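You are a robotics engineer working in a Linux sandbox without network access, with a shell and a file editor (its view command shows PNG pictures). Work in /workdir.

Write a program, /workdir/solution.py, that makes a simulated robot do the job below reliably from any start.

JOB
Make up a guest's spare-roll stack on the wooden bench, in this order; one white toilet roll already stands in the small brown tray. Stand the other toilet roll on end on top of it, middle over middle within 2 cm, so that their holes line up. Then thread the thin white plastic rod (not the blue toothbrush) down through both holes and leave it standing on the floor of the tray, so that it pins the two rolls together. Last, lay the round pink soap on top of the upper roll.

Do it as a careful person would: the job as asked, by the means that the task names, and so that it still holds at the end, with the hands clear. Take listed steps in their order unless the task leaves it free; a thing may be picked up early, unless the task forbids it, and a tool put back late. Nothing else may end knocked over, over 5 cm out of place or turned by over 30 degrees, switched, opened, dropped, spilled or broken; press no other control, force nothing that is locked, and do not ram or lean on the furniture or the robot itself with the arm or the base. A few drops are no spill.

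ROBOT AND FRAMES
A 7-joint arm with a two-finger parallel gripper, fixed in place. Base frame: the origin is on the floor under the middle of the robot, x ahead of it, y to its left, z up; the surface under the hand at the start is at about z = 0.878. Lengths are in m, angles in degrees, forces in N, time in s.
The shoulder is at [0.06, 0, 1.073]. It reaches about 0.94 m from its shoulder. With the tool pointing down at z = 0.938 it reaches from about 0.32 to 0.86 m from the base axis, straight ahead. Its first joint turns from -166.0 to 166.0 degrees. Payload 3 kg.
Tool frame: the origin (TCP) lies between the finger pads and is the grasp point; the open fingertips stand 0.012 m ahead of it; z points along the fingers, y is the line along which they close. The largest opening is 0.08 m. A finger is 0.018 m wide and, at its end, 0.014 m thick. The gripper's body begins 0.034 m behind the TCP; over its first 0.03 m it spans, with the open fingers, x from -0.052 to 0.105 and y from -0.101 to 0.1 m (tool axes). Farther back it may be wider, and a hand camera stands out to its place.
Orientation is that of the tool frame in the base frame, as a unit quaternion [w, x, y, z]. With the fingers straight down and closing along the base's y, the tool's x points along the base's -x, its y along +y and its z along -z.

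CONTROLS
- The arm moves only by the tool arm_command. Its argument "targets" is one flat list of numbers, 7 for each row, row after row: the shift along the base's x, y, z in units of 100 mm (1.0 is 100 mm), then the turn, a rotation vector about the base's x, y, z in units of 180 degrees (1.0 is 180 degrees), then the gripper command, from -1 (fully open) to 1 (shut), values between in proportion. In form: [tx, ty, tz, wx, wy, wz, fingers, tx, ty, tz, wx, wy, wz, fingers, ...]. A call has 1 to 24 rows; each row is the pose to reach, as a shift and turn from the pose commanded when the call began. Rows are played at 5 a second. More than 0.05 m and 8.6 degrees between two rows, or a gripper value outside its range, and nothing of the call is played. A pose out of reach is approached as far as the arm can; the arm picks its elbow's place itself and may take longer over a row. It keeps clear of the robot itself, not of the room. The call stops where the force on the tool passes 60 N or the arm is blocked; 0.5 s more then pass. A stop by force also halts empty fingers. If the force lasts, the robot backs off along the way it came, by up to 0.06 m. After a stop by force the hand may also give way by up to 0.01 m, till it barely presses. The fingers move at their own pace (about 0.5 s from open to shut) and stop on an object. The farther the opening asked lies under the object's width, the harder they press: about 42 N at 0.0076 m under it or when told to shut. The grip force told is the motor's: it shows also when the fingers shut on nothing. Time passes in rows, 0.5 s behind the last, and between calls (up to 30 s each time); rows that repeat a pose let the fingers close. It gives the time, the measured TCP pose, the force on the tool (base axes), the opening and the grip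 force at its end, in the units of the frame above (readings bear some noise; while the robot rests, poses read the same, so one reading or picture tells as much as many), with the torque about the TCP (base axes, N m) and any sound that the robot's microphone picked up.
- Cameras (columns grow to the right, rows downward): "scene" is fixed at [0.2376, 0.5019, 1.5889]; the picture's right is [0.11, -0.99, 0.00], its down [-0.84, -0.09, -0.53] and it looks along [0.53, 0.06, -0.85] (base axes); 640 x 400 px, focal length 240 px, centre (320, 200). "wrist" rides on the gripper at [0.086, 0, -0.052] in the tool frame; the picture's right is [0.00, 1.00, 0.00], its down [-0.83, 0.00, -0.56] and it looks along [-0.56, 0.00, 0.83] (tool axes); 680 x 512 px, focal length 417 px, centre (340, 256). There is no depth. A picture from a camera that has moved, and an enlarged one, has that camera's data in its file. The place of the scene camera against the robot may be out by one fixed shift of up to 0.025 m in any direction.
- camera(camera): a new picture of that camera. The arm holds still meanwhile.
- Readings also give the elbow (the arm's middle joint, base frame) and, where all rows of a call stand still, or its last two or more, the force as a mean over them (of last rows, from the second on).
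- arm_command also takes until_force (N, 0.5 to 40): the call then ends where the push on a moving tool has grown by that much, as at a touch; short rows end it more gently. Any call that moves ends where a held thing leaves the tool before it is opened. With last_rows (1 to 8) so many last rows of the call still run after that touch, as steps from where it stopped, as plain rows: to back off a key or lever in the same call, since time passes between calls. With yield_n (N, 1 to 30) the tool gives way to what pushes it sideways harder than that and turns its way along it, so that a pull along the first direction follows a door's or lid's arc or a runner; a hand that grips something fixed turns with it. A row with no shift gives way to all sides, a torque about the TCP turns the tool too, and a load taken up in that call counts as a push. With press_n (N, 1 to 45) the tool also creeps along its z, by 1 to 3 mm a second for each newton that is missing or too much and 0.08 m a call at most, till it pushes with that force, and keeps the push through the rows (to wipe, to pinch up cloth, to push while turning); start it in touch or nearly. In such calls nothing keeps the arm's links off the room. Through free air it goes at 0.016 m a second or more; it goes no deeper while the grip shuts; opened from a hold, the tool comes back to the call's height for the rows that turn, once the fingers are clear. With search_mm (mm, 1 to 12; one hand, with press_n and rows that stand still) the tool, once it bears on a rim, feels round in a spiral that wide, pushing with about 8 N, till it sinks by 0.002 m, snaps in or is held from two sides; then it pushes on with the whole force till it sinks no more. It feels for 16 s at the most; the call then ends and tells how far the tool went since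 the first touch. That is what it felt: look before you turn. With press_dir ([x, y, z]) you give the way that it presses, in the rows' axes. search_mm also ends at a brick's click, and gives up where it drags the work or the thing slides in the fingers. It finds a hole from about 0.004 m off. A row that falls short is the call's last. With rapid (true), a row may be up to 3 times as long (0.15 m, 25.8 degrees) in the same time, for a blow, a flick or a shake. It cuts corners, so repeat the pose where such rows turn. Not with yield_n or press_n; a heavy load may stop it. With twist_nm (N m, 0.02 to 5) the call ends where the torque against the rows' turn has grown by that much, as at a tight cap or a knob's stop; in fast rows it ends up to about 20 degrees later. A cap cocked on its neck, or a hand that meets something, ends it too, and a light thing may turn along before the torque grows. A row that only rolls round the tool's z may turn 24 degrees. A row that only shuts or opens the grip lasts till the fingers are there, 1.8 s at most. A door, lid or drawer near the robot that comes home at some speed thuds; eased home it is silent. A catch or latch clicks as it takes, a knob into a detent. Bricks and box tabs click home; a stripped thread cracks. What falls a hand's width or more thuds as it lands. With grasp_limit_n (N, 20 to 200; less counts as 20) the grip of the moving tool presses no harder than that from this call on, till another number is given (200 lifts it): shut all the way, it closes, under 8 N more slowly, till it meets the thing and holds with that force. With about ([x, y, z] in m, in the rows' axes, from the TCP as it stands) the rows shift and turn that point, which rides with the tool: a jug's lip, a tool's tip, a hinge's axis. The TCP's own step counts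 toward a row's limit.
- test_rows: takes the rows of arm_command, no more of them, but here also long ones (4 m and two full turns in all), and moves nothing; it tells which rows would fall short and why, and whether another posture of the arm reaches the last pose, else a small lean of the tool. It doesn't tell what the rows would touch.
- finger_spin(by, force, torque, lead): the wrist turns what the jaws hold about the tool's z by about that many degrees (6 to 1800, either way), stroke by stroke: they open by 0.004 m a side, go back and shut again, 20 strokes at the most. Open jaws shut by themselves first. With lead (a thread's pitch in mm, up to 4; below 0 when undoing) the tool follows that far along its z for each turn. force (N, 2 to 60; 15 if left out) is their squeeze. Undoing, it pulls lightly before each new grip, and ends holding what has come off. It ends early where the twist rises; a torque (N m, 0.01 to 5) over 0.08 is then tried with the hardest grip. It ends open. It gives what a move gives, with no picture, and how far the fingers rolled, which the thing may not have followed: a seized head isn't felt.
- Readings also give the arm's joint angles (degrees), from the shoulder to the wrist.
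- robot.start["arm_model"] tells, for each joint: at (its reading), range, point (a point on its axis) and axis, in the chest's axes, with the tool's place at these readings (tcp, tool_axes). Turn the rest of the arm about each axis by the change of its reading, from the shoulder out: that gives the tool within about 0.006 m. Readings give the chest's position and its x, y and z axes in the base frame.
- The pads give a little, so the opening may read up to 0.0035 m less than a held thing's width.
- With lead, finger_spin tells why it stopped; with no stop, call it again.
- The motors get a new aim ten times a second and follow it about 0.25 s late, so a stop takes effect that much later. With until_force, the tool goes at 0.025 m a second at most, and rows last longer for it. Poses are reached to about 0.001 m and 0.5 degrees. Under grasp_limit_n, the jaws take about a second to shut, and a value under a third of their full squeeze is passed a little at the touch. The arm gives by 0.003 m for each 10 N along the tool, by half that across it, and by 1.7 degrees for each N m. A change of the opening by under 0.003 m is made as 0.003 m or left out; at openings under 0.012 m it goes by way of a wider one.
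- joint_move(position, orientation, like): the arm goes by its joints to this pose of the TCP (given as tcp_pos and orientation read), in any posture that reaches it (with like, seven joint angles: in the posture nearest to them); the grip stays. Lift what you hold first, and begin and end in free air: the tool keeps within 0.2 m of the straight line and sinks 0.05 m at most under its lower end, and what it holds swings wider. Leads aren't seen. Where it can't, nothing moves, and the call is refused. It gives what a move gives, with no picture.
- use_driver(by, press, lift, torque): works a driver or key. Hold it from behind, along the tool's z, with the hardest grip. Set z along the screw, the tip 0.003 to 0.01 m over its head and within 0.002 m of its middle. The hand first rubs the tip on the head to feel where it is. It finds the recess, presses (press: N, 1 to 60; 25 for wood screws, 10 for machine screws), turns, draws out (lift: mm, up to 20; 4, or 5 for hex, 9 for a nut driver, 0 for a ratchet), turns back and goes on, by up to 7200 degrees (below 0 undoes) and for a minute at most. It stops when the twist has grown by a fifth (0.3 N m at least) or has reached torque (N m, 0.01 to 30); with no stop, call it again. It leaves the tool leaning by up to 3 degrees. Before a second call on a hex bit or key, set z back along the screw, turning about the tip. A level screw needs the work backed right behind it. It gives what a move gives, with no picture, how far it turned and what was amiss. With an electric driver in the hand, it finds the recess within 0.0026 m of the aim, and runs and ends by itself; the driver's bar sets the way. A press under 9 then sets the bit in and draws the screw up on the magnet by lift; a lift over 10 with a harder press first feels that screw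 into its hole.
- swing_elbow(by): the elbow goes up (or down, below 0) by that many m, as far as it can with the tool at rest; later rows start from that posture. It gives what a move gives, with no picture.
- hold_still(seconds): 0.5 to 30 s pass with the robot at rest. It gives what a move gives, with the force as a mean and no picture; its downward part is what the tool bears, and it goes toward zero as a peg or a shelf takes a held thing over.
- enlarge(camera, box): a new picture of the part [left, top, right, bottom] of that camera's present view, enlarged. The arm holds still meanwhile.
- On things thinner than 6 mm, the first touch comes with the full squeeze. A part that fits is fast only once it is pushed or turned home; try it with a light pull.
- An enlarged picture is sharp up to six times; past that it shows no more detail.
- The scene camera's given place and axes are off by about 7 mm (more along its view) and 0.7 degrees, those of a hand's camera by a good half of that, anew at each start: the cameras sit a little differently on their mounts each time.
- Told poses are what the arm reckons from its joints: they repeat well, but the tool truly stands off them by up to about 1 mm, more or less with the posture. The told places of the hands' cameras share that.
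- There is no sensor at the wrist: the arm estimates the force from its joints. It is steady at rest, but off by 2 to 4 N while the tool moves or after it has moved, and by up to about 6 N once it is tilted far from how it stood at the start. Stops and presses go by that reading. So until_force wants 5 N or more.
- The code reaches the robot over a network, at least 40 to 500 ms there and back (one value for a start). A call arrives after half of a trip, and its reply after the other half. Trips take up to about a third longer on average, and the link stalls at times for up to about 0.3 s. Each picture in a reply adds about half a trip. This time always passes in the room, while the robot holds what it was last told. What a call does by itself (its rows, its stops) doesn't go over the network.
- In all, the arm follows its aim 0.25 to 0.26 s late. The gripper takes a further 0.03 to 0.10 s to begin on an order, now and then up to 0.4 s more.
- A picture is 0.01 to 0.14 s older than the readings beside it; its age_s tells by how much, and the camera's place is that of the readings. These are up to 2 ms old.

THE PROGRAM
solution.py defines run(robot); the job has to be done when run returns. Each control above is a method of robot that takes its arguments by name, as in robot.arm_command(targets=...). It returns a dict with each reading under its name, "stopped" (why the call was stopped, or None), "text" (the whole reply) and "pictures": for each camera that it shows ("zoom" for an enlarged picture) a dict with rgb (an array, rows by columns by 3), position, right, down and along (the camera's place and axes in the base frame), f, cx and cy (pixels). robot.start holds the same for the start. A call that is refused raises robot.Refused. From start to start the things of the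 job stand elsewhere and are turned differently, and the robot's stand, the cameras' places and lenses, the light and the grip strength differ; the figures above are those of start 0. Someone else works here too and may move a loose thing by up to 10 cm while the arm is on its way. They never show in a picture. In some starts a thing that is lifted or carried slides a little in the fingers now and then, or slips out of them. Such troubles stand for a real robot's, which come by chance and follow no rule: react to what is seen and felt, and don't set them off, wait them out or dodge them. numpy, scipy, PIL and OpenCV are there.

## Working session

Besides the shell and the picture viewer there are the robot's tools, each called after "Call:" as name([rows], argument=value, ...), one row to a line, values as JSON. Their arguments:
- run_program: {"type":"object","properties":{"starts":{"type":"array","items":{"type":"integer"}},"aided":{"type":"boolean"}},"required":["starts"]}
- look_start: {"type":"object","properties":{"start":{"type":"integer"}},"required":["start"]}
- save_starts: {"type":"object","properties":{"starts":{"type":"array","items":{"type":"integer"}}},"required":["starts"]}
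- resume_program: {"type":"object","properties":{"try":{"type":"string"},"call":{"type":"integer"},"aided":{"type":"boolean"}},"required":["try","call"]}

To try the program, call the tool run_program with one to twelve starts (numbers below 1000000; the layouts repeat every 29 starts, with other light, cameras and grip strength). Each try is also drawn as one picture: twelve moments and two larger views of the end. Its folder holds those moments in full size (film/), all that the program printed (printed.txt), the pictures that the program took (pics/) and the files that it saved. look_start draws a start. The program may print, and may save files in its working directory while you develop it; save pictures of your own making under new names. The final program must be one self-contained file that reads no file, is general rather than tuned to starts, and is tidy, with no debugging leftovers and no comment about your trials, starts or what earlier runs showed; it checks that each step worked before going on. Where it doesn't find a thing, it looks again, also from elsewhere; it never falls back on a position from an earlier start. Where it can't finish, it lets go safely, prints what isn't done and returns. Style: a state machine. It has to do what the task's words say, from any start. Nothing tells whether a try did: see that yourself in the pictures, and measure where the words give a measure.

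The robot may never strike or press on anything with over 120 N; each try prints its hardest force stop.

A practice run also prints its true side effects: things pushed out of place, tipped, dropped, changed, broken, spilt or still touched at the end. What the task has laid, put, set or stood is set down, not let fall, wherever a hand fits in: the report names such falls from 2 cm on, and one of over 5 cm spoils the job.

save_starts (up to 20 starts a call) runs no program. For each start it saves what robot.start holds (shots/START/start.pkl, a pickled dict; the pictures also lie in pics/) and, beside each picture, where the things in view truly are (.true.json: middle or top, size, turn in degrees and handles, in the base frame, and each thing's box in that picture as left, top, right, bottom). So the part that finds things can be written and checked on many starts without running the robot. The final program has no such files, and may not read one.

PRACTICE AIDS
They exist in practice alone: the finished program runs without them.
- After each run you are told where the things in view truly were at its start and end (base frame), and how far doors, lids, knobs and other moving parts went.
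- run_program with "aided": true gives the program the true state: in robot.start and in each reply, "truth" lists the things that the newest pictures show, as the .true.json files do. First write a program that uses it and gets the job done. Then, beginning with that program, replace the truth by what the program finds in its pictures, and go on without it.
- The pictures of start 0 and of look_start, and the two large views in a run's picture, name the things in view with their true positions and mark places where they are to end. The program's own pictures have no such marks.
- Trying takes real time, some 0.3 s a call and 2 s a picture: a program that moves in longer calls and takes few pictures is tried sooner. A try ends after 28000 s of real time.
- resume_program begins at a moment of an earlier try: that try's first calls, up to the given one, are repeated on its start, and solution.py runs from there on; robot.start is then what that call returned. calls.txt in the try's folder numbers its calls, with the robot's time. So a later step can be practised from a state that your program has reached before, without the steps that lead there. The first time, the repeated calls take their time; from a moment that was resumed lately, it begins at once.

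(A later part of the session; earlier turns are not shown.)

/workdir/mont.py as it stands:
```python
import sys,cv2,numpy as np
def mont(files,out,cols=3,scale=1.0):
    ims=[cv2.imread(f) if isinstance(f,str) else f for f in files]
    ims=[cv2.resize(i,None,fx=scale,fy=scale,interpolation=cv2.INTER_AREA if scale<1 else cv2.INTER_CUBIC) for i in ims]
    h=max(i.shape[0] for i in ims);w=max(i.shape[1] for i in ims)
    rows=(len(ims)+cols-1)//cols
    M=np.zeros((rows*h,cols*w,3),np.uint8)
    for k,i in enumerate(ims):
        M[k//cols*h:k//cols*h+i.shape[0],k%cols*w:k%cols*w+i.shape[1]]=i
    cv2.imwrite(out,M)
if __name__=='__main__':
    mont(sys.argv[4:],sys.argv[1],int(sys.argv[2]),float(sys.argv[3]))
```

```bash
cd /workdir; ls; ls parts dev runs; cat parts/00_head.py parts/10_geometry.py parts/20_view.py
```

```text
dev
mont.py
parts
pics
runs
shots
show.sh
solution.py
start0
tools_list.py
v
dev:
base.py
data.py
e1.py
e2.py
e3.py
f1.py
f2.py
f3.py
kin.py
mounts.pkl
wrap.py

parts:
00_head.py
10_geometry.py
20_view.py
50_hand.py

runs:
003_start0
004_start0
005_start0
005_start11
006_start1
006_start11
006_start2
006_start3
006_start4
006_start5
006_start6
006_start7
006_start8
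006_start9
007_start1
007_start10
007_start13
007_start14
007_start16
007_start20
007_start28
007_start36
"""Make up a guest's spare-roll stack: roll on roll, rod through both, soap on top."""
from dataclasses import dataclass
from itertools import product

import cv2
import numpy as np
from scipy import ndimage
from scipy.optimize import least_squares
from scipy.spatial.transform import Rotation

UP = np.array([0.0, 0.0, 1.0])

# Rough sizes, for recognising things; what matters is measured on the spot.
BENCH_Z = 0.878
ROLL_RADIUS, ROLL_HEIGHT, HOLE_RADIUS = 0.053, 0.098, 0.021
ROD_RADIUS, ROD_LENGTH = 0.005, 0.17
SOAP_RADIUS, SOAP_HEIGHT = 0.026, 0.016

# The gripper in tool axes; on a finger, y counts outward from the face of its pad.
FINGERTIP = 0.012
FINGER_HULL = np.array([[x, y, z] for x in (-0.012, 0.012)
                        for y, z in ((-0.002, 0.014), (0.018, 0.014), (0.03, -0.03), (-0.002, -0.03))])
HAND_BODY = np.array([[x, y, z] for z in (-0.034, -0.065, -0.1)
                      for xs, half in (((-0.052, -0.02, 0.01, 0.035), 0.101), ((0.06, 0.085, 0.11), 0.025))
                      for x in xs for y in np.linspace(-half, half, 9)])
LINK_RADIUS = 0.06
WIDEST = 0.08
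GRIP_FORCE = 20
ROW_TIME = 0.2


# ---------------------------------------------------------------- geometry

def unit(v):
    return v / np.linalg.norm(v, axis=-1, keepdims=True)


def heading(degrees):
    """Level unit vector(s) at that angle from the base's x."""
    a = np.radians(degrees)
    return np.stack([np.cos(a), np.sin(a), np.zeros_like(a)], axis=-1)


def bearing(v):
    return float(np.degrees(np.arctan2(v[1], v[0])))


def apart(a, b):
    """Distance between two places as seen from above."""
    return float(np.hypot(a[0] - b[0], a[1] - b[1]))


def at_height(p, z):
    return np.array([p[0], p[1], z])


def turned(axis, degrees):
    return Rotation.from_rotvec(unit(axis) * np.radians(degrees)).as_matrix()


def angle_between(r1, r2):
    return float(np.degrees(Rotation.from_matrix(r1 @ r2.T).magnitude()))


def attitude(yaw, lean=0.0, towards=None):
    """Tool axes with the fingers down and the camera facing `yaw`; `lean` then
    swings the fingertips to the heading `towards` (the yaw if left out)."""
    straight = np.column_stack([-heading(yaw), heading(yaw + 90.0), -UP])
    return turned(heading((yaw if towards is None else towards) - 90.0), lean) @ straight


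def spokes(axis, count):
    """Unit vectors all round an axis."""
    first = unit(np.cross(axis, np.eye(3)[np.argmin(np.abs(axis))]))
    a = np.linspace(0.0, 2 * np.pi, count, endpoint=False)[:, None]
    return np.cos(a) * first + np.sin(a) * np.cross(axis, first)


def lattice(xs, ys, zs):
    return np.stack(np.meshgrid(xs, ys, zs, indexing="ij"), axis=-1).reshape(-1, 3)


def tool_pose(reading):
    w, x, y, z = reading["orientation"]
    return np.array(reading["tcp_pos"], float), Rotation.from_quat([x, y, z, w]).as_matrix()


# ---------------------------------------------------------------- pictures

class View:
    """A picture of the hand's camera. `mount` is the shift and the turn, in tool
    axes, by which that camera sits off its told place."""

    def __init__(self, picture, reading, mount):
        self.picture = picture
        self.rgb = cv2.GaussianBlur(np.asarray(picture["rgb"], np.float32), (0, 0), 0.8)
        self.blue = np.ascontiguousarray(self.rgb[..., 2])
        self.focal = picture["f"]
        self.middle = np.array([picture["cx"], picture["cy"]]) - 0.5
        self.tcp, self.tool = tool_pose(reading)
        self.gap = reading["finger_gap"]
        self.remount(mount)

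    def remount(self, mount):
        told = np.column_stack([self.picture[k] for k in ("right", "down", "along")])
        self.axes = (Rotation.from_rotvec(self.tool @ mount[3:]) * Rotation.from_matrix(told)).as_matrix()
        self.eye = np.asarray(self.picture["position"], float) + self.tool @ mount[:3]

    def pixels(self, points):
        local = (points - self.eye) @ self.axes
        return self.middle + self.focal * local[..., :2] / np.maximum(local[..., 2:], 1e-3)

    def rays(self, pixels):
        local = (np.asarray(pixels, float) - self.middle) / self.focal
        return np.concatenate([local, np.ones_like(local[..., :1])], axis=-1) @ self.axes.T

    def on_plane(self, pixels, point, normal=UP):
        rays = self.rays(pixels)
        return self.eye + rays * (((point - self.eye) @ normal) / (rays @ normal))[..., None]

    def on_finger(self, points, side):
        """Base places of points given in tool axes, with y counted outward from a pad's face."""
        return self.tcp + ((points + [0.0, self.gap / 2, 0.0]) * [1, side, 1]) @ self.tool.T

    def shows(self, points):
        """Which of the points lie in the picture, and not behind a finger."""
        free = np.ones(self.blue.shape, np.float32)
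        for side in (-1, 1):
            corners = self.pixels(self.on_finger(FINGER_HULL, side))
            cv2.fillConvexPoly(free, cv2.convexHull(corners.astype(np.int32)), 0.0)
        return self.sample(free, points) > 0.99

    def sample(self, image, points):
        return read_pixels(image, self.pixels(points))

    def edges(self, image, points, normals, reach, step=0.00025):
        """Where `image` rises most steeply within `reach` of each point along its
        normal, and by how much over a millimetre (0 where that is not in sight)."""
        offsets = np.arange(-reach - 2 * step, reach + 2.5 * step, step)
        line = points[:, None] + offsets[:, None] * normals[:, None]
        values, seen = self.sample(image, line), self.shows(line)
        rise = (values[:, 4:] - values[:, :-4]) * (seen[:, 4:] & seen[:, :-4])
        rows, best = np.arange(len(points)), np.argmax(rise[:, 1:-1], axis=1) + 1
        before, peak, after = rise[rows, best - 1], rise[rows, best], rise[rows, best + 1]
        shift = np.clip(0.5 * (after - before) / np.maximum(2 * peak - before - after, 1e-6), -1, 1)
        found = points + (offsets[best + 2] + shift * step)[:, None] * normals
        return found, peak * (peak >= np.maximum(before, after)) * seen[:, len(offsets) // 2]


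def read_pixels(image, pixels):
    """Image values at fractional pixels, 0 outside the picture."""
    if image.ndim == 3:
        return np.stack([read_pixels(image[..., c], pixels) for c in range(3)], axis=-1)
    return ndimage.map_coordinates(image, [pixels[..., 1], pixels[..., 0]], order=1)
```

```bash
cd /workdir; cat parts/50_hand.py; cat dev/wrap.py dev/data.py dev/f3.py
```

```text
# ---------------------------------------------------------------- the robot

class Trouble(Exception):
    """A step did not work."""


class Slipped(Trouble):
    """The held thing has left the fingers."""


class Arm:
    """The arm's links, for judging a pose before going there."""

    def __init__(self, start):
        model = start["arm_model"]
        self.origin, turn = np.array(start["chest position"]), np.array(start["chest axes"])
        self.rest = np.array(model["at"])
        self.low, self.high = np.array(model["range"]).T
        self.points = np.array(model["point"]) @ turn + self.origin
        self.hinges = np.array(model["axis"]) @ turn
        self.tcp = np.array(model["tcp"]) @ turn + self.origin
        self.tool = (np.array(model["tool_axes"]) @ turn).T
        self.shoulder = self.points[0]

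    def azimuth(self, place):
        return bearing(place - self.shoulder)

    def split(self, place, axes):
        """A pose's lean (a rotation vector) and its yaw, counted within the last joint's range."""
        across = np.cross(-UP, axes[:, 2])
        size = np.linalg.norm(across)
        lean = across / max(size, 1e-9) * np.arctan2(size, -axes[2, 2])
        yaw = bearing(-Rotation.from_rotvec(-lean).apply(axes[:, 0]))
        middle = self.azimuth(place) - (self.low[6] + self.high[6]) / 2
        return lean, middle + (yaw - middle + 180.0) % 360.0 - 180.0

    def forward(self, joints):
        turn, shift, points, hinges = np.eye(3), np.zeros(3), [], []
        steps = Rotation.from_rotvec(self.hinges * np.radians(joints - self.rest)[:, None]).as_matrix()
        for point, hinge, step in zip(self.points, self.hinges, steps):
            points.append(turn @ point + shift)
            hinges.append(turn @ hinge)
            shift, turn = turn @ (point - step @ point) + shift, turn @ step
        return turn @ self.tcp + shift, turn @ self.tool, np.array(points), np.array(hinges)

    def solve(self, place, axes):
        """Joint angles for a pose, with the elbow up and well off all limits; else None."""
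        azimuth = self.azimuth(place)
        joints = np.array([azimuth, 15.0, 0.0, 105.0, 0.0, 70.0, azimuth - self.split(place, axes)[1]])
        moving = [0, 1, 3, 4, 5, 6]
        for _ in range(25):
            tcp, tool, points, hinges = self.forward(joints)
            miss = np.r_[place - tcp, 0.3 * Rotation.from_matrix(axes @ tool.T).as_rotvec()]
            if np.linalg.norm(miss) < 0.001:
                inside = np.all(joints > self.low + 10) and np.all(joints < self.high - 10)
                return joints if inside and joints[3] > 50 and 20 < joints[5] < 160 else None
            slopes = np.hstack([np.cross(hinges, tcp - points), 0.3 * hinges])[moving]
            step = np.degrees(np.linalg.solve(slopes @ slopes.T + 1e-4 * np.eye(6), slopes @ miss))
            joints[moving] += step * min(1.0, 20.0 / np.abs(step).max())
        return None

    def fits(self, place, axes, columns, margin=0.012):
        """Whether the pose is in reach, with the hand's body and the forearm clear of
        the upright columns, each given as (middle of its top, radius)."""
        if clearance(place + HAND_BODY @ axes.T, columns).min() < margin:
            return False
        joints = self.solve(place, axes)
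        if joints is None:
            return False
        _, _, points, hinges = self.forward(joints)
        wrist, forearm, aside = points[5], hinges[4], hinges[5]
        balls = [place - back * axes[:, 2] for back in (0.13, 0.18, 0.23)]
        balls += [wrist - back * forearm + out * aside
                  for back, out in ((0, 0), (0, 0.04), (0, 0.08), (0.07, 0.07), (0.14, 0.05), (0.22, 0))]
        return clearance(np.array(balls), columns).min() > LINK_RADIUS + margin


def clearance(points, columns):
    """Each point's distance from the nearest of the upright columns."""
    nearest = np.full(len(points), np.inf)
    for top, radius in columns:
        aside = np.linalg.norm(points[:, :2] - top[:2], axis=1) - radius
        nearest = np.minimum(nearest, np.hypot(np.maximum(aside, 0), np.maximum(points[:, 2] - top[2], 0)))
    return nearest


class Hand:
    """Moves the tool to poses in the base frame, and watches over what it holds."""

    def __init__(self, robot):
        self.robot = robot
        self.arm = Arm(robot.start)
        self.reading = robot.start
        self.place, self.axes = tool_pose(robot.start)
        self.opening = WIDEST
        self.held = None
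        self.mount = np.zeros(6)

    @property
    def gap(self):
        return self.reading["finger_gap"]

    def look(self):
        return View(self.robot.camera(camera="wrist")["pictures"]["wrist"], self.reading, self.mount)

    def way(self, place, axes, speed):
        """Poses, one for each row, that lead gently from here to a pose."""
        lean0, yaw0 = self.arm.split(self.place, self.axes)
        lean1, yaw1 = self.arm.split(place, axes)
        turn = np.degrees(np.linalg.norm(lean1 - lean0)) + abs(yaw1 - yaw0)
        rows = max(np.linalg.norm(place - self.place) / (speed * ROW_TIME), turn / 8.0)
        steps = np.r_[0.5, np.ones(int(rows)), 0.5] if rows > 0.5 else np.ones(1)
        return [(self.place + t * (place - self.place),
                 Rotation.from_rotvec(lean0 + t * (lean1 - lean0)).as_matrix() @ attitude(yaw0 + t * (yaw1 - yaw0)))
                for t in np.cumsum(steps) / steps.sum()]

    def targets(self, poses):
        rows = [np.r_[10.0 * (place - self.place), Rotation.from_matrix(axes @ self.axes.T).as_rotvec() / np.pi,
                      1.0 - 2.0 * self.opening / WIDEST] for place, axes in poses]
        return [float(value) for value in np.concatenate(rows)]

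    def follow(self, poses, **options):
        """Play the poses. Returns True if a touch ended them early."""
        for first in range(0, len(poses), 24):
            part, before = poses[first:first + 24], self.place
            self.reading = self.robot.arm_command(targets=self.targets(part), **options)
            place, axes = tool_pose(self.reading)
            stopped = self.reading["stopped"]
            lost = self.held is not None and (self.gap < 0.5 * self.held or "left the tool" in (stopped or ""))
            touched = bool(stopped) and "as was asked" in stopped
            arrived = np.linalg.norm(place - part[-1][0]) < 0.004 and angle_between(axes, part[-1][1]) < 1.5
            if touched:
                line = unit(part[-1][0] - before)
                self.place = before + line * ((place - before) @ line)
            elif arrived and not stopped:
                self.place, self.axes = part[-1]
            else:
                self.place, self.axes = place, axes
            if lost:
                self.held = None
                raise Slipped("it slipped out of the fingers")
            if touched:
                return True
            if stopped or not arrived:
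                raise Trouble(stopped or "the arm fell short of its pose")
        return False

    def move(self, place, axes=None, speed=0.2):
        self.follow(self.way(place, self.axes if axes is None else axes, speed))

    def feel(self, place, force=5.0):
        """Creep straight to a place. Returns True if something was touched on the way."""
        return self.follow(self.way(place, self.axes, 0.02), until_force=force)

    def can_move(self, place, axes):
        poses = self.way(place, axes, 0.2)
        poses = poses[::-1][::1 + len(poses) // 24][::-1]
        self.test = self.robot.test_rows(targets=self.targets(poses))
        print(self.test)
        return "short by" not in self.test["text"]

    def spread(self, opening, rows=2, **options):
        self.opening, self.held = opening, None
        self.follow([(self.place, self.axes)] * rows, **options)

    def grip(self, thinnest, thickest):
        """Shut the fingers softly on a thing whose width lies in that range."""
        self.spread(0.0, rows=4, grasp_limit_n=GRIP_FORCE)
        if not thinnest < self.gap < thickest:
            raise Trouble(f"the fingers shut to {self.gap:.3f} m, which is not the thing's width")
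        self.held = self.gap


# ---- development wrapper
import pickle as _pk, builtins as _bi, traceback as _tb
def print(*a):
    open('log.txt','a').write(' '.join(str(x) for x in a)+'\n')
np.set_printoptions(precision=4,suppress=True,linewidth=170)
class _Spy:
    def __init__(s,r):
        s._r=r; s.start=r.start; s.Refused=r.Refused; s.rec=[]; s.last=r.start; s.note('start',{},r.start)
    def note(s,name,kw,out):
        o={k:v for k,v in out.items() if k!='pictures'}
        o['pictures']={c:{k:v for k,v in p.items() if k!='rgb'} for c,p in out.get('pictures',{}).items()}
        st=[f.name for f in _tb.extract_stack() if f.filename.endswith('solution.py')][2:-2]
        s.rec.append((name,kw,o,st))
        if 'tcp_pos' in out: s.last=out
        if out.get('truth'): s.truth=out['truth']
        for k in out:
            if k.startswith(('heard','out of reach','the ')) or (k.startswith('stopped ') and 'as was asked' not in str(out[k])): print('   !',out.get('time_s'),k,out[k])
    def __getattr__(s,name):
        def f(**kw):
            out=getattr(s._r,name)(**kw); s.note(name,kw,out); return out
        return f
_run=run
def run(robot):
    global SPY
    SPY=_Spy(robot)
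    try: _run(SPY)
    except Exception: print(_tb.format_exc()); _bi.print('CRASH')
    finally: _pk.dump(SPY.rec,open('rec.pkl','wb'))
import glob,json,pickle,sys,os,re
sys.path.insert(0,'/workdir')
from mont import mont
for f in sorted(glob.glob('/workdir/parts/*.py')): exec(compile(open(f).read(),f,'exec'))
np.set_printoptions(precision=4,suppress=True,linewidth=170)
def load(run,mount=np.zeros(6),pick=None):
    rec=pickle.load(open(run+'/rec.pkl','rb')); files=sorted(glob.glob(run+'/pics/*_wrist.png')); out=[]; k=0
    for name,kw,o,st in rec:
        if 'tcp_pos' in o: last=o
        if 'wrist' in o['pictures']:
            f=files[k]; k+=1
            if pick and not pick(k-1,st): continue
            p=dict(o['pictures']['wrist']); p['rgb']=cv2.imread(f)[...,::-1]
            v=View(p,last,mount); v.truth=o.get('truth'); v.file=f; v.stack=st; out.append(v)
    return out
def tr(v,name): return [t for t in v.truth or [] if t['name'].endswith(name) and 'centre' in t]
exec(open('dev/data.py').read())
sp=spokes(UP,48)
SEG=[((8.8,0.5,10.5),(8.8,8,10.5),(0,0,1)),((8.8,9,9),(8.8,9,-4),(0,1,0)),((8,7.5,-6),(-6,7.5,-6),(0,1,0)),((-7.5,0.5,-6),(-7.5,6.5,-6),(-1,0,0)),((-8.5,0,-5),(-8.5,0,0.5),(0,-1,0)),((-3,0,12.4),(-7.3,0,11),(0,-1,0)),((-7.3,0,11),(-8.5,0,6.5),(0,-1,0))]
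P=np.concatenate([np.linspace(a,b,6) for a,b,n in SEG])/1000; N=np.repeat([n for a,b,n in SEG],6,0).astype(float)
A=[];mounts={}
for run in sorted(glob.glob('runs/007_start*')):
    vs=load(run); C=np.array(sorted([t['centre'] for t in tr(vs[1],'roll')],key=lambda c:c[2]))+UP*.049
    print([k for k,v in enumerate(vs) if tr(v,'roll') and min(apart(t['centre'],C[1]) for t in tr(v,'roll'))>0.002],len(vs),end=' ')
    vs=vs[1:-1]; obs=[]
    for v in vs:
        for i,c in enumerate(C):
            if v.shows(c+sp*0.03).all():
                cc=c.copy()
                for reach in (0.012,0.006,0.003):
                    e,s=v.edges(v.blue,cc+sp*0.021,sp,reach); cc=cc+2*(e.mean(0)-cc)
                obs.append((v,i,v.pixels(e)))
    def res(x):
        out=[]
        for v,i,px in obs:
            v.remount(x[:6]); c=C[i]+x[7+3*i:10+3*i]
            out.append((np.linalg.norm(v.on_plane(px,c)-c,axis=1)-x[6])*1000/np.sqrt(24)/0.4)
        return np.r_[np.concatenate(out),x[7:]/0.0007,x[3:6]/0.005]
    r=least_squares(res,np.r_[np.zeros(6),0.021,np.zeros(6)],x_scale=0.001); print(run,len(obs),(r.x*1000).round(1),'%.2f'%(r.fun[:-9].std()*np.sqrt(24)*.4))
    mounts[run]=r.x[:6]
    v=vs[0]; v.remount(r.x[:6]); img=np.mean([u.rgb[...,1] for u in vs],0)
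    for side in (-1,1):
        p=v.on_finger(P,side); n=(N*[1,side,1])@v.tool.T
        e,s=v.edges(img,p,n,0.003); A.append(((e-p)*n).sum(1)*1000)
A=np.array(A); print(np.median(A,0).reshape(-1,6).round(2)); print(A.reshape(len(A),-1,6).mean(2).std(0))
pickle.dump(mounts,open('dev/mounts.pkl','wb'))
```

```bash
cd /workdir; cat dev/e2.py; cat dev/e3.py; cat mont.py; nproc; free -g
```

```text
S=np.array([.06,0,1.073])
def az(p): return np.degrees(np.arctan2(p[1],p[0]-S[0]))
def lean(a,t):
    t=np.radians(t); return frame(heading(a)*np.sin(t)-UP*np.cos(t),-heading(a)*np.cos(t)-UP*np.sin(t))
def wristdist(p,t):
    t=np.radians(t); r=np.hypot(p[0]-S[0],p[1]); 
    return np.hypot(r-0.207*np.sin(t)-0.088*np.cos(t), p[2]-S[2]+0.207*np.cos(t)-0.088*np.sin(t))
def need(p):
    for t in range(0,60,2):
        if wristdist(p,t)<0.68: return t
    return 60
def run(robot):
    h=Hand(robot)
    def truth(tag,cam='wrist'):
        T=robot.camera(camera=cam)['truth']
        print('  TRUTH',tag,[(t['name'][-4:],t['centre'],t['yaw'],t['tilt']) for t in T if 'centre' in t and t['name'][-4:] in('roll',' rod','soap')])
        return T
    def get(T,n): return [t for t in T if t['name']==n]
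    h.move(S+heading(60)*0.42+UP*0.2,down(60)); T=truth('start')
    rolls=sorted([np.array(t['centre']) for t in get(T,'toilet roll')],key=lambda c:c[2])
    zb=rolls[0][2]-0.049
    for attempt in range(4):
        c=rolls[0]; a=az(c); side=heading(a-90)
        g=c+UP*0.049+side*0.0365; t=need(g+UP*0.08); R=lean(a,t)
        h.move(g+UP*0.08,R,open=0.055); h.log('over roll')
        T=truth('over roll'); rolls=sorted([np.array(t['centre']) for t in get(T,'toilet roll')],key=lambda c:c[2])
        if np.linalg.norm(rolls[0]-c)>0.003: print('MOVED'); continue
        h.move(g+UP*0.02)
        T=truth('near roll'); rolls=sorted([np.array(t['centre']) for t in get(T,'toilet roll')],key=lambda c:c[2])
        if np.linalg.norm(rolls[0]-c)>0.003: print('MOVED'); continue
        d=0.018 if t<12 else 0.013
        h.move(g-UP*d,step=0.005,until_force=7); h.log('in roll')
        h.move(open=0,grasp_limit_n=20,hold=4); h.log('grip')
        h.move(h.cp+UP*0.02,step=0.01); h.log('lift'); truth('lift')
        if h.gap>0.02: h.move(h.cp+UP*0.105,step=0.02); h.log('lift'); T=truth('lift')
        if h.gap<0.02:
            print('LOST'); rolls=sorted([np.array(t['centre']) for t in get(T,'toilet roll')],key=lambda c:c[2]); continue
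        break
    b=rolls[1]; a2=az(b); Rz=Rot.from_euler('z',a2-a,degrees=True).as_matrix()
    p=b+UP*(0.049+0.098-d)+Rz@side*0.0365
    h.move(p+UP*0.02,Rz@R,step=0.025); h.log('over'); truth('over')
    h.move(p,step=0.003,until_force=7); h.log('set'); truth('set')
    h.move(open=0.052,hold=1); h.move(h.cp+UP*0.06,step=0.02); T=truth('released')
    top=b+UP*(0.049+0.098)
    for attempt in range(4):
        rod=get(T,'stirring rod')[0]; c=np.array(rod['centre']); ya=rod['yaw']+90   # towards paddle
        R=down(ya)
        h.move([c[0],c[1],top[2]+0.06],R,open=0.035); h.log('over rod')
        h.move(c+UP*0.06); T=truth('over rod')
        if np.linalg.norm(get(T,'stirring rod')[0]['centre']-c)>0.003: print('MOVED'); continue
        h.move(c+UP*0.02); h.move(c,step=0.003,until_force=5); h.log('touch')
        h.move(h.p+UP*0.0015); h.move(open=0,hold=2); h.log('grip'); zg=h.p[2]-zb
        h.move(h.cp+UP*0.03,step=0.01); T=truth('lift'); h.log('lift')
        if h.gap<0.004: print('LOST'); continue
        h.move([c[0],c[1],top[2]+0.05],step=0.03); T=truth('lift'); h.log('lift')
        if h.gap<0.004: print('LOST'); continue
        break
    ar=a2+70; o=heading(ar)
    h.move(top-o*0.015+UP*0.05,down(ar),step=0.03); h.move(top-o*0.015+UP*(zg+0.01))
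    h.move(top-o*0.015+UP*(zg+0.0005),step=0.003,until_force=5); h.log('lay'); truth('lay')
    h.move(open=0.03,hold=1); h.move(h.cp+UP*0.07,step=0.02); T=truth('laid')
    c=np.array(get(T,'stirring rod')[0]['centre']); e=c-o*0.085
    h.move(e+UP*0.08,down(ar-90)); truth('side')
    h.move(e-o*0.04+UP*0.05,lean(ar+180,-90)); h.log('behind'); truth('behind')
    h.move(e-o*0.03); h.log('behind'); truth('behind')
    h.move(e+o*0.002,step=0.005,until_force=8); h.log('at end'); truth('at end')
    h.move(open=0,hold=2); h.log('grip'); truth('grip')
    h.move(h.cp+UP*0.025,step=0.01); h.log('lift'); truth('lift')
    L=0.168; tip=top+UP*0.025
    t=min(need(tip+UP*L),12)
    R0=h.cR; R1=lean(a2,t); rv=Rot.from_matrix(R1@R0.T).as_rotvec(); tip0=h.cp+R0[:,2]*L
    for k in np.linspace(0,1,6)[1:]:
        R=Rot.from_rotvec(rv*k).as_matrix()@R0; h.move(tip0+k*(tip-tip0)-R[:,2]*L,R); h.log('turn')
    truth('upright')
    tip=top-UP*0.03; h.move(tip-R[:,2]*L,step=0.005,until_force=6); h.log('in'); truth('in')
    tip=top-UP*0.085; R=lean(a2,0); h.move(tip-R[:,2]*L,R,step=0.005,until_force=6); h.log('in')
    h.move(top+UP*0.0125,step=0.004,until_force=6); h.log('down'); truth('down')
    h.move(open=0.02,hold=3); h.log('rel'); h.move(h.cp+UP*0.06); T=truth('released')
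    h.move(top+heading(a2)*0.07+UP*0.04); truth('look in')
    for attempt in range(4):
        c=np.array(get(T,'guest soap')[0]['centre']); R=down(az(c)-80) if np.linalg.norm((c-top)[:2])<0.2 else down(az(c))
        if np.linalg.norm((c-top)[:2])<0.22:
            dd=top-c; R=down(np.degrees(np.arctan2(dd[1],dd[0])))
        h.move([c[0],c[1],top[2]+0.06],R,open=0.08); h.move(c+UP*0.06); h.log('over soap'); T=truth('over soap')
        if np.linalg.norm(get(T,'guest soap')[0]['centre']-c)>0.003: print('MOVED'); continue
        h.move([c[0],c[1],zb+0.0145],step=0.01); h.move(open=0,hold=2); h.log('grip')
        h.move(h.cp+UP*0.03,step=0.01); truth('lift'); h.log('lift')
        h.move([c[0],c[1],top[2]+0.05],step=0.03); T=truth('lift'); h.log('lift')
        if h.gap<0.02: print('LOST'); continue
        break
    h.move(top+UP*0.05,down(a2),step=0.03); h.move(top+UP*0.025)
    h.move(top+UP*0.0145,step=0.003,until_force=5); h.log('lay'); truth('lay')
    h.move(open=0.075,hold=1); h.move(h.cp+UP*0.08,step=0.02); T=truth('laid')
def run(robot):
    h=Hand(robot); S=at_height(h.arm.shoulder,0)
    for a in (60,35,80):
        p=S+heading(a)*0.44+UP*1.24
        if a==60:
            if not h.can_move(p,attitude(a)): h.move(p)
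        h.move(p,attitude(a)); h.look()
    rolls=sorted([np.array(t['centre']) for t in robot.truth if t['name']=='toilet roll'],key=lambda c:c[2]); top=rolls[1]+UP*0.049; a=h.arm.azimuth(top)
    for dy,lean,tw,off in [(0,0,0,(0.0,0.05,0.09)),(0,0,0,(0,-0.05,0.09)),(-80,0,0,(0.01,0,0.07)),(80,20,0,(0,0,0.08)),(165,0,0,(0.01,0,0.07)),(165,25,0,(-0.02,0.03,0.12)),(0,28,0,(-0.0,0,0.1)),(0,25,70,(0,0,0.1))]:
        R=attitude(a+dy,lean,a+tw); p=top-R@off
        q=h.arm.solve(p,R)
        if q is None: print('skip',dy,lean); continue
        h.move(p,R); h.look(); print(q.round(0),h.reading['joint angles'])
    p=top+heading(a-85)*0.15
    h.opening=0.0; h.move(p+UP*0.06,attitude(a-85)); h.move(p-UP*0.07); h.look()
    print('touch',h.feel(p-UP*0.11),h.place[2]-0.012,rolls[0][2]-0.049)
    h.move(p+UP*0.06)
import sys,cv2,numpy as np
def mont(files,out,cols=3,scale=1.0):
    ims=[cv2.imread(f) if isinstance(f,str) else f for f in files]
    ims=[cv2.resize(i,None,fx=scale,fy=scale,interpolation=cv2.INTER_AREA if scale<1 else cv2.INTER_CUBIC) for i in ims]
    h=max(i.shape[0] for i in ims);w=max(i.shape[1] for i in ims)
    rows=(len(ims)+cols-1)//cols
    M=np.zeros((rows*h,cols*w,3),np.uint8)
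    for k,i in enumerate(ims):
        M[k//cols*h:k//cols*h+i.shape[0],k%cols*w:k%cols*w+i.shape[1]]=i
    cv2.imwrite(out,M)
if __name__=='__main__':
    mont(sys.argv[4:],sys.argv[1],int(sys.argv[2]),float(sys.argv[3]))
2
               total        used        free      shared  buff/cache   available
Mem:               3           0           3           0           0           3
Swap:              0           0           0
```

```bash
cd /workdir; python3 mont.py v/a.png 3 0.7 $(for s in 1 10 13 14; do ls runs/007_start$s/pics/*_wrist.png | sed -n 2,4p; done); ls runs/007_start1/pics; ls runs/006_start7/pics
```

```text
000_scene.json
000_scene.png
000_wrist.json
000_wrist.png
003_wrist.json
003_wrist.png
006_wrist.json
006_wrist.png
008_wrist.json
008_wrist.png
011_wrist.json
011_wrist.png
013_wrist.json
013_wrist.png
016_wrist.json
016_wrist.png
019_wrist.json
019_wrist.png
021_wrist.json
021_wrist.png
024_wrist.json
024_wrist.png
027_wrist.json
027_wrist.png
029_wrist.json
029_wrist.png
033_wrist.json
033_wrist.png
000_scene.json
000_scene.png
000_wrist.json
000_wrist.png
002_wrist.json
002_wrist.png
005_wrist.json
005_wrist.png
007_wrist.json
007_wrist.png
012_wrist.json
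012_wrist.png
014_wrist.json
014_wrist.png
017_wrist.json
017_wrist.png
019_wrist.json
019_wrist.png
022_wrist.json
022_wrist.png
026_wrist.json
026_wrist.png
033_wrist.json
033_wrist.png
036_wrist.json
036_wrist.png
042_wrist.json
042_wrist.png
046_wrist.json
046_wrist.png
048_wrist.json
048_wrist.png
052_wrist.json
052_wrist.png
054_wrist.json
054_wrist.png
056_wrist.json
056_wrist.png
059_wrist.json
059_wrist.png
061_wrist.json
061_wrist.png
069_wrist.json
069_wrist.png
071_wrist.json
071_wrist.png
075_wrist.json
075_wrist.png
079_wrist.json
079_wrist.png
081_wrist.json
081_wrist.png
085_wrist.json
085_wrist.png
090_wrist.json
090_wrist.png
092_wrist.json
092_wrist.png
097_wrist.json
097_wrist.png
100_wrist.json
100_wrist.png
```

View /workdir/v/a.png

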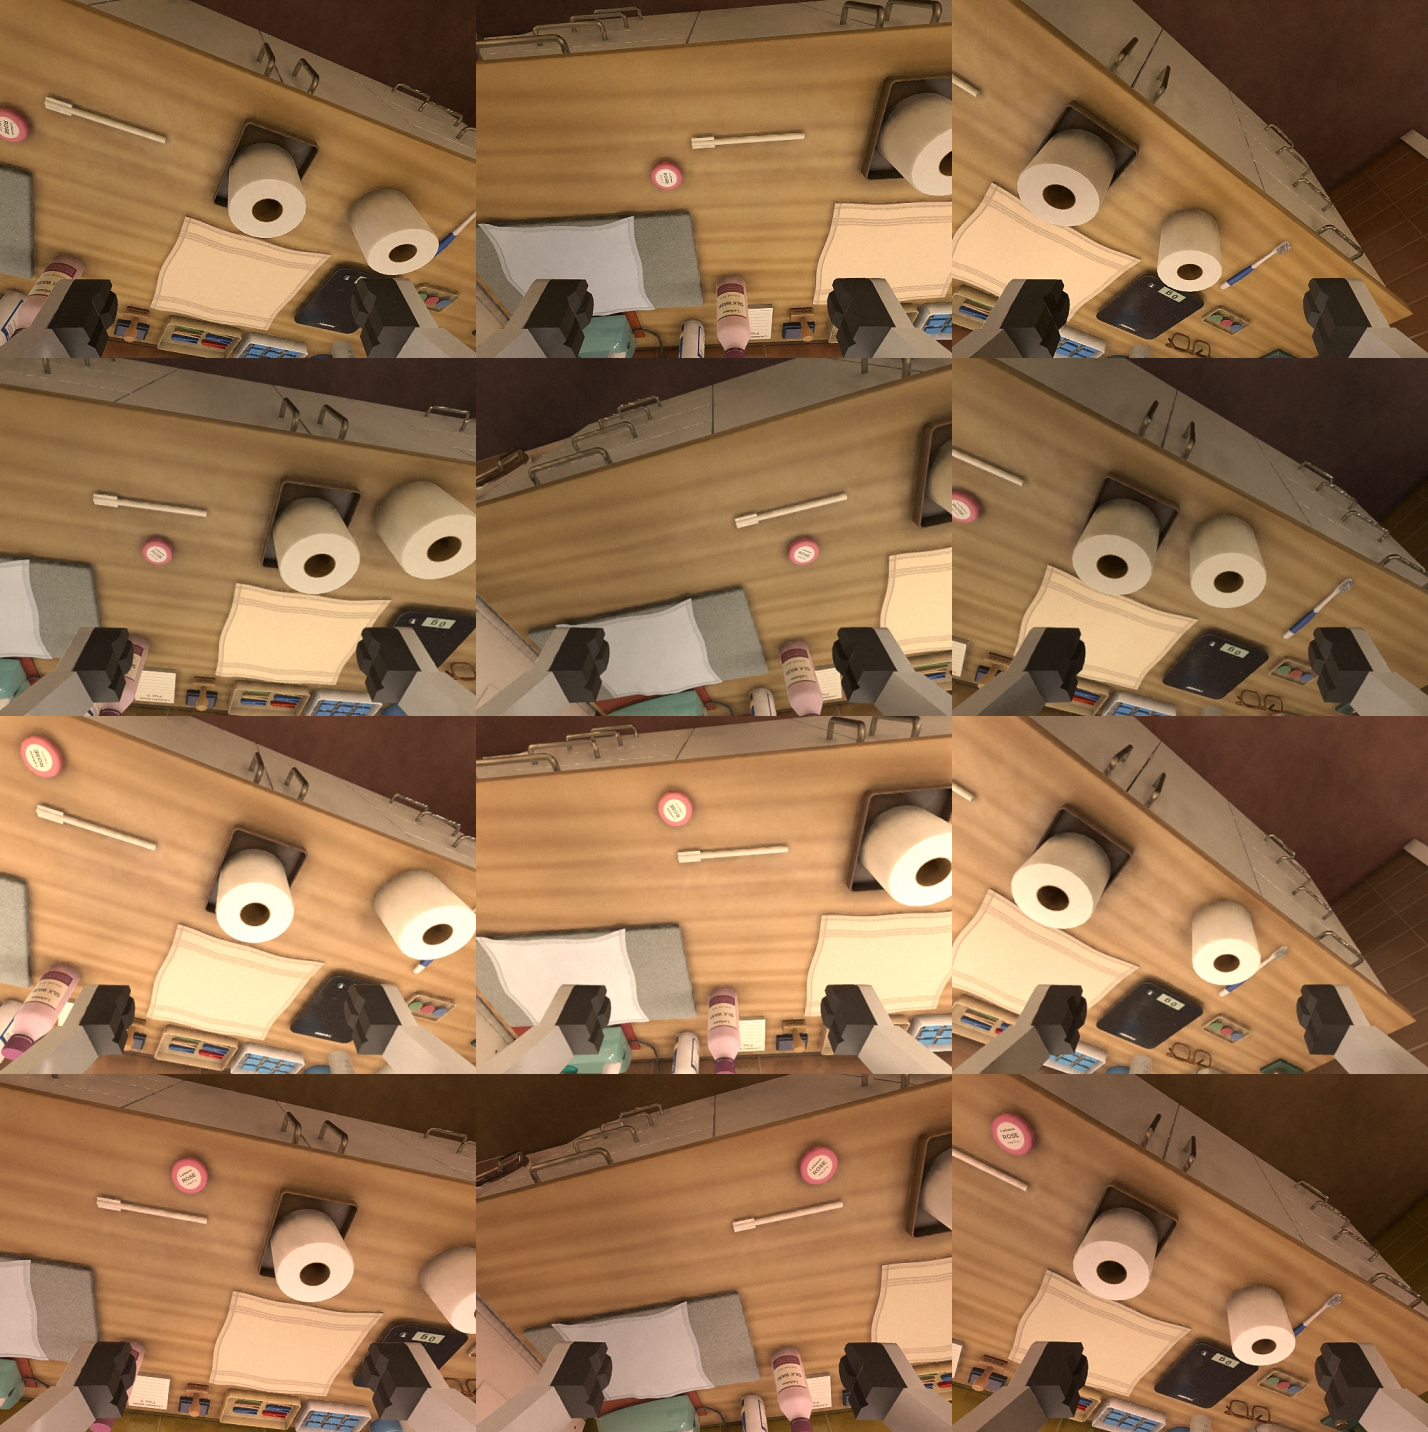

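```bash
cd /workdir; cat show.sh; for s in 1 2 3 4 5 6 7 8 9; do echo == $s; grep -h "TRUTH \(laid\|at end\|grip\|lift\|upright\|in\|down\|released\) " runs/006_start$s/*.txt | grep rod | sed -E "s/.*TRUTH ([a-z ]+) \[.*\(' rod', ([^)]*)\).*/\1 \2/" | tail -14 | head -11 | tr '\n' '|' | cut -c1-700; echo; done
```

```text
grep -v "KEYS.*mean force\|TEXT.*mean force" $1/log.txt | sed -e 's/: the force on the tool changed.*//' -e 's/ T \[[^]]*\]//' -e "s/('roll', /(R/g; s/(' rod', /(rod/g; s/('soap', /(soap/g; s/, / /g; s/ None$//; s/ err \[[^]]*\] rot [0-9.]*//" | cut -c1-${2:-260}
== 1

== 2
lift [0.491, 0.343, 0.878], -135.0, 90|lift [0.491, 0.343, 0.878], -135.0, 90|released [0.491, 0.343, 0.878], -135.0, 90|lift [0.491, 0.343, 0.908], -135.0, 90|lift [0.491, 0.343, 1.115], -135.0, 90|laid [0.48, 0.359, 0.878], -119.0, 90|at end [0.48, 0.359, 0.878], -119.0, 90|

== 3
lift [0.477, 0.385, 0.888], -137.0, 90|lift [0.477, 0.385, 0.888], -137.0, 90|released [0.477, 0.385, 0.888], -137.0, 90|lift [0.477, 0.385, 0.918], -137.0, 90|lift [0.476, 0.385, 1.124], -137.0, 90|laid [0.321, 0.555, 1.088], 46.0, 90|at end [0.321, 0.555, 1.088], 46.0, 90|grip [0.321, 0.554, 1.088], 46.0, 90|lift [0.321, 0.555, 1.113], 46.0, 90|

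== 4
lift [0.557, 0.338, 0.893], -140.0, 90|lift [0.557, 0.338, 0.893], -140.0, 90|released [0.557, 0.338, 0.893], -140.0, 90|lift [0.557, 0.339, 0.923], -140.0, 90|lift [0.558, 0.338, 1.13], -140.0, 90|laid [0.406, 0.515, 1.093], 37.0, 90|at end [0.406, 0.515, 1.093], 37.0, 90|grip [0.406, 0.515, 1.093], 37.0, 90|lift [0.406, 0.514, 1.117], 37.0, 90|

== 5
lift [0.569, 0.333, 0.888], -141.0, 90|lift [0.569, 0.333, 0.888], -141.0, 90|released [0.569, 0.333, 0.888], -141.0, 90|lift [0.569, 0.333, 0.918], -141.0, 90|lift [0.568, 0.333, 1.124], -141.0, 90|laid [0.425, 0.513, 1.088], 36.0, 90|at end [0.425, 0.513, 1.088], 36.0, 90|grip [0.425, 0.513, 1.088], 35.0, 90|lift [0.425, 0.514, 1.112], 35.0, 90|

== 6
lift [0.504, 0.41, 0.885], -132.0, 90|lift [0.504, 0.41, 0.885], -132.0, 90|released [0.504, 0.41, 0.885], -132.0, 90|lift [0.504, 0.41, 0.914], -132.0, 90|lift [0.504, 0.409, 1.121], -132.0, 90|laid [0.33, 0.563, 1.085], 45.0, 90|at end [0.33, 0.563, 1.085], 45.0, 90|grip [0.33, 0.563, 1.085], 45.0, 90|lift [0.33, 0.563, 1.11], 45.0, 90|

== 7
released [0.454, 0.366, 0.884], -137.0, 90|lift [0.454, 0.367, 0.914], -137.0, 90|lift [0.454, 0.365, 1.121], -137.0, 90|laid [0.299, 0.535, 1.084], 47.0, 90|at end [0.299, 0.535, 1.084], 47.0, 90|grip [0.299, 0.535, 1.084], 47.0, 90|lift [0.299, 0.535, 1.109], 47.0, 90|upright [0.289, 0.546, 1.189], 166.0, 0|in [0.289, 0.546, 1.134], 166.0, 0|down [0.289, 0.547, 1.008], 166.0, 0|released [0.289, 0.547, 0.968], 166.0, 0|

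== 8
released [0.546, 0.32, 0.884], -139.0, 90|lift [0.546, 0.32, 0.914], -139.0, 90|lift [0.546, 0.32, 1.121], -139.0, 90|laid [0.397, 0.495, 1.084], 37.0, 90|at end [0.397, 0.495, 1.084], 37.0, 90|grip [0.397, 0.495, 1.084], 37.0, 90|lift [0.397, 0.495, 1.109], 37.0, 90|upright [0.388, 0.508, 1.188], 139.0, 2|in [0.389, 0.508, 1.133], 138.0, 2|down [0.389, 0.508, 1.008], 138.0, 2|released [0.391, 0.511, 0.968], 139.0, 0|

== 9
lift [0.526, 0.353, 0.894], -136.0, 90|lift [0.526, 0.353, 0.894], -136.0, 90|released [0.526, 0.353, 0.894], -136.0, 90|lift [0.526, 0.352, 0.924], -136.0, 90|lift [0.527, 0.352, 1.13], -136.0, 90|laid [0.365, 0.518, 1.094], 40.0, 90|at end [0.365, 0.518, 1.094], 40.0, 90|grip [0.365, 0.518, 1.094], 41.0, 90|lift [0.365, 0.518, 1.119], 41.0, 90|
```

```bash
cd /workdir; python3 mont.py v/a.png 4 0.55 $(ls runs/006_start7/pics/*_wrist.png | sed -n 12,31p)
```

```text
(no output)
```

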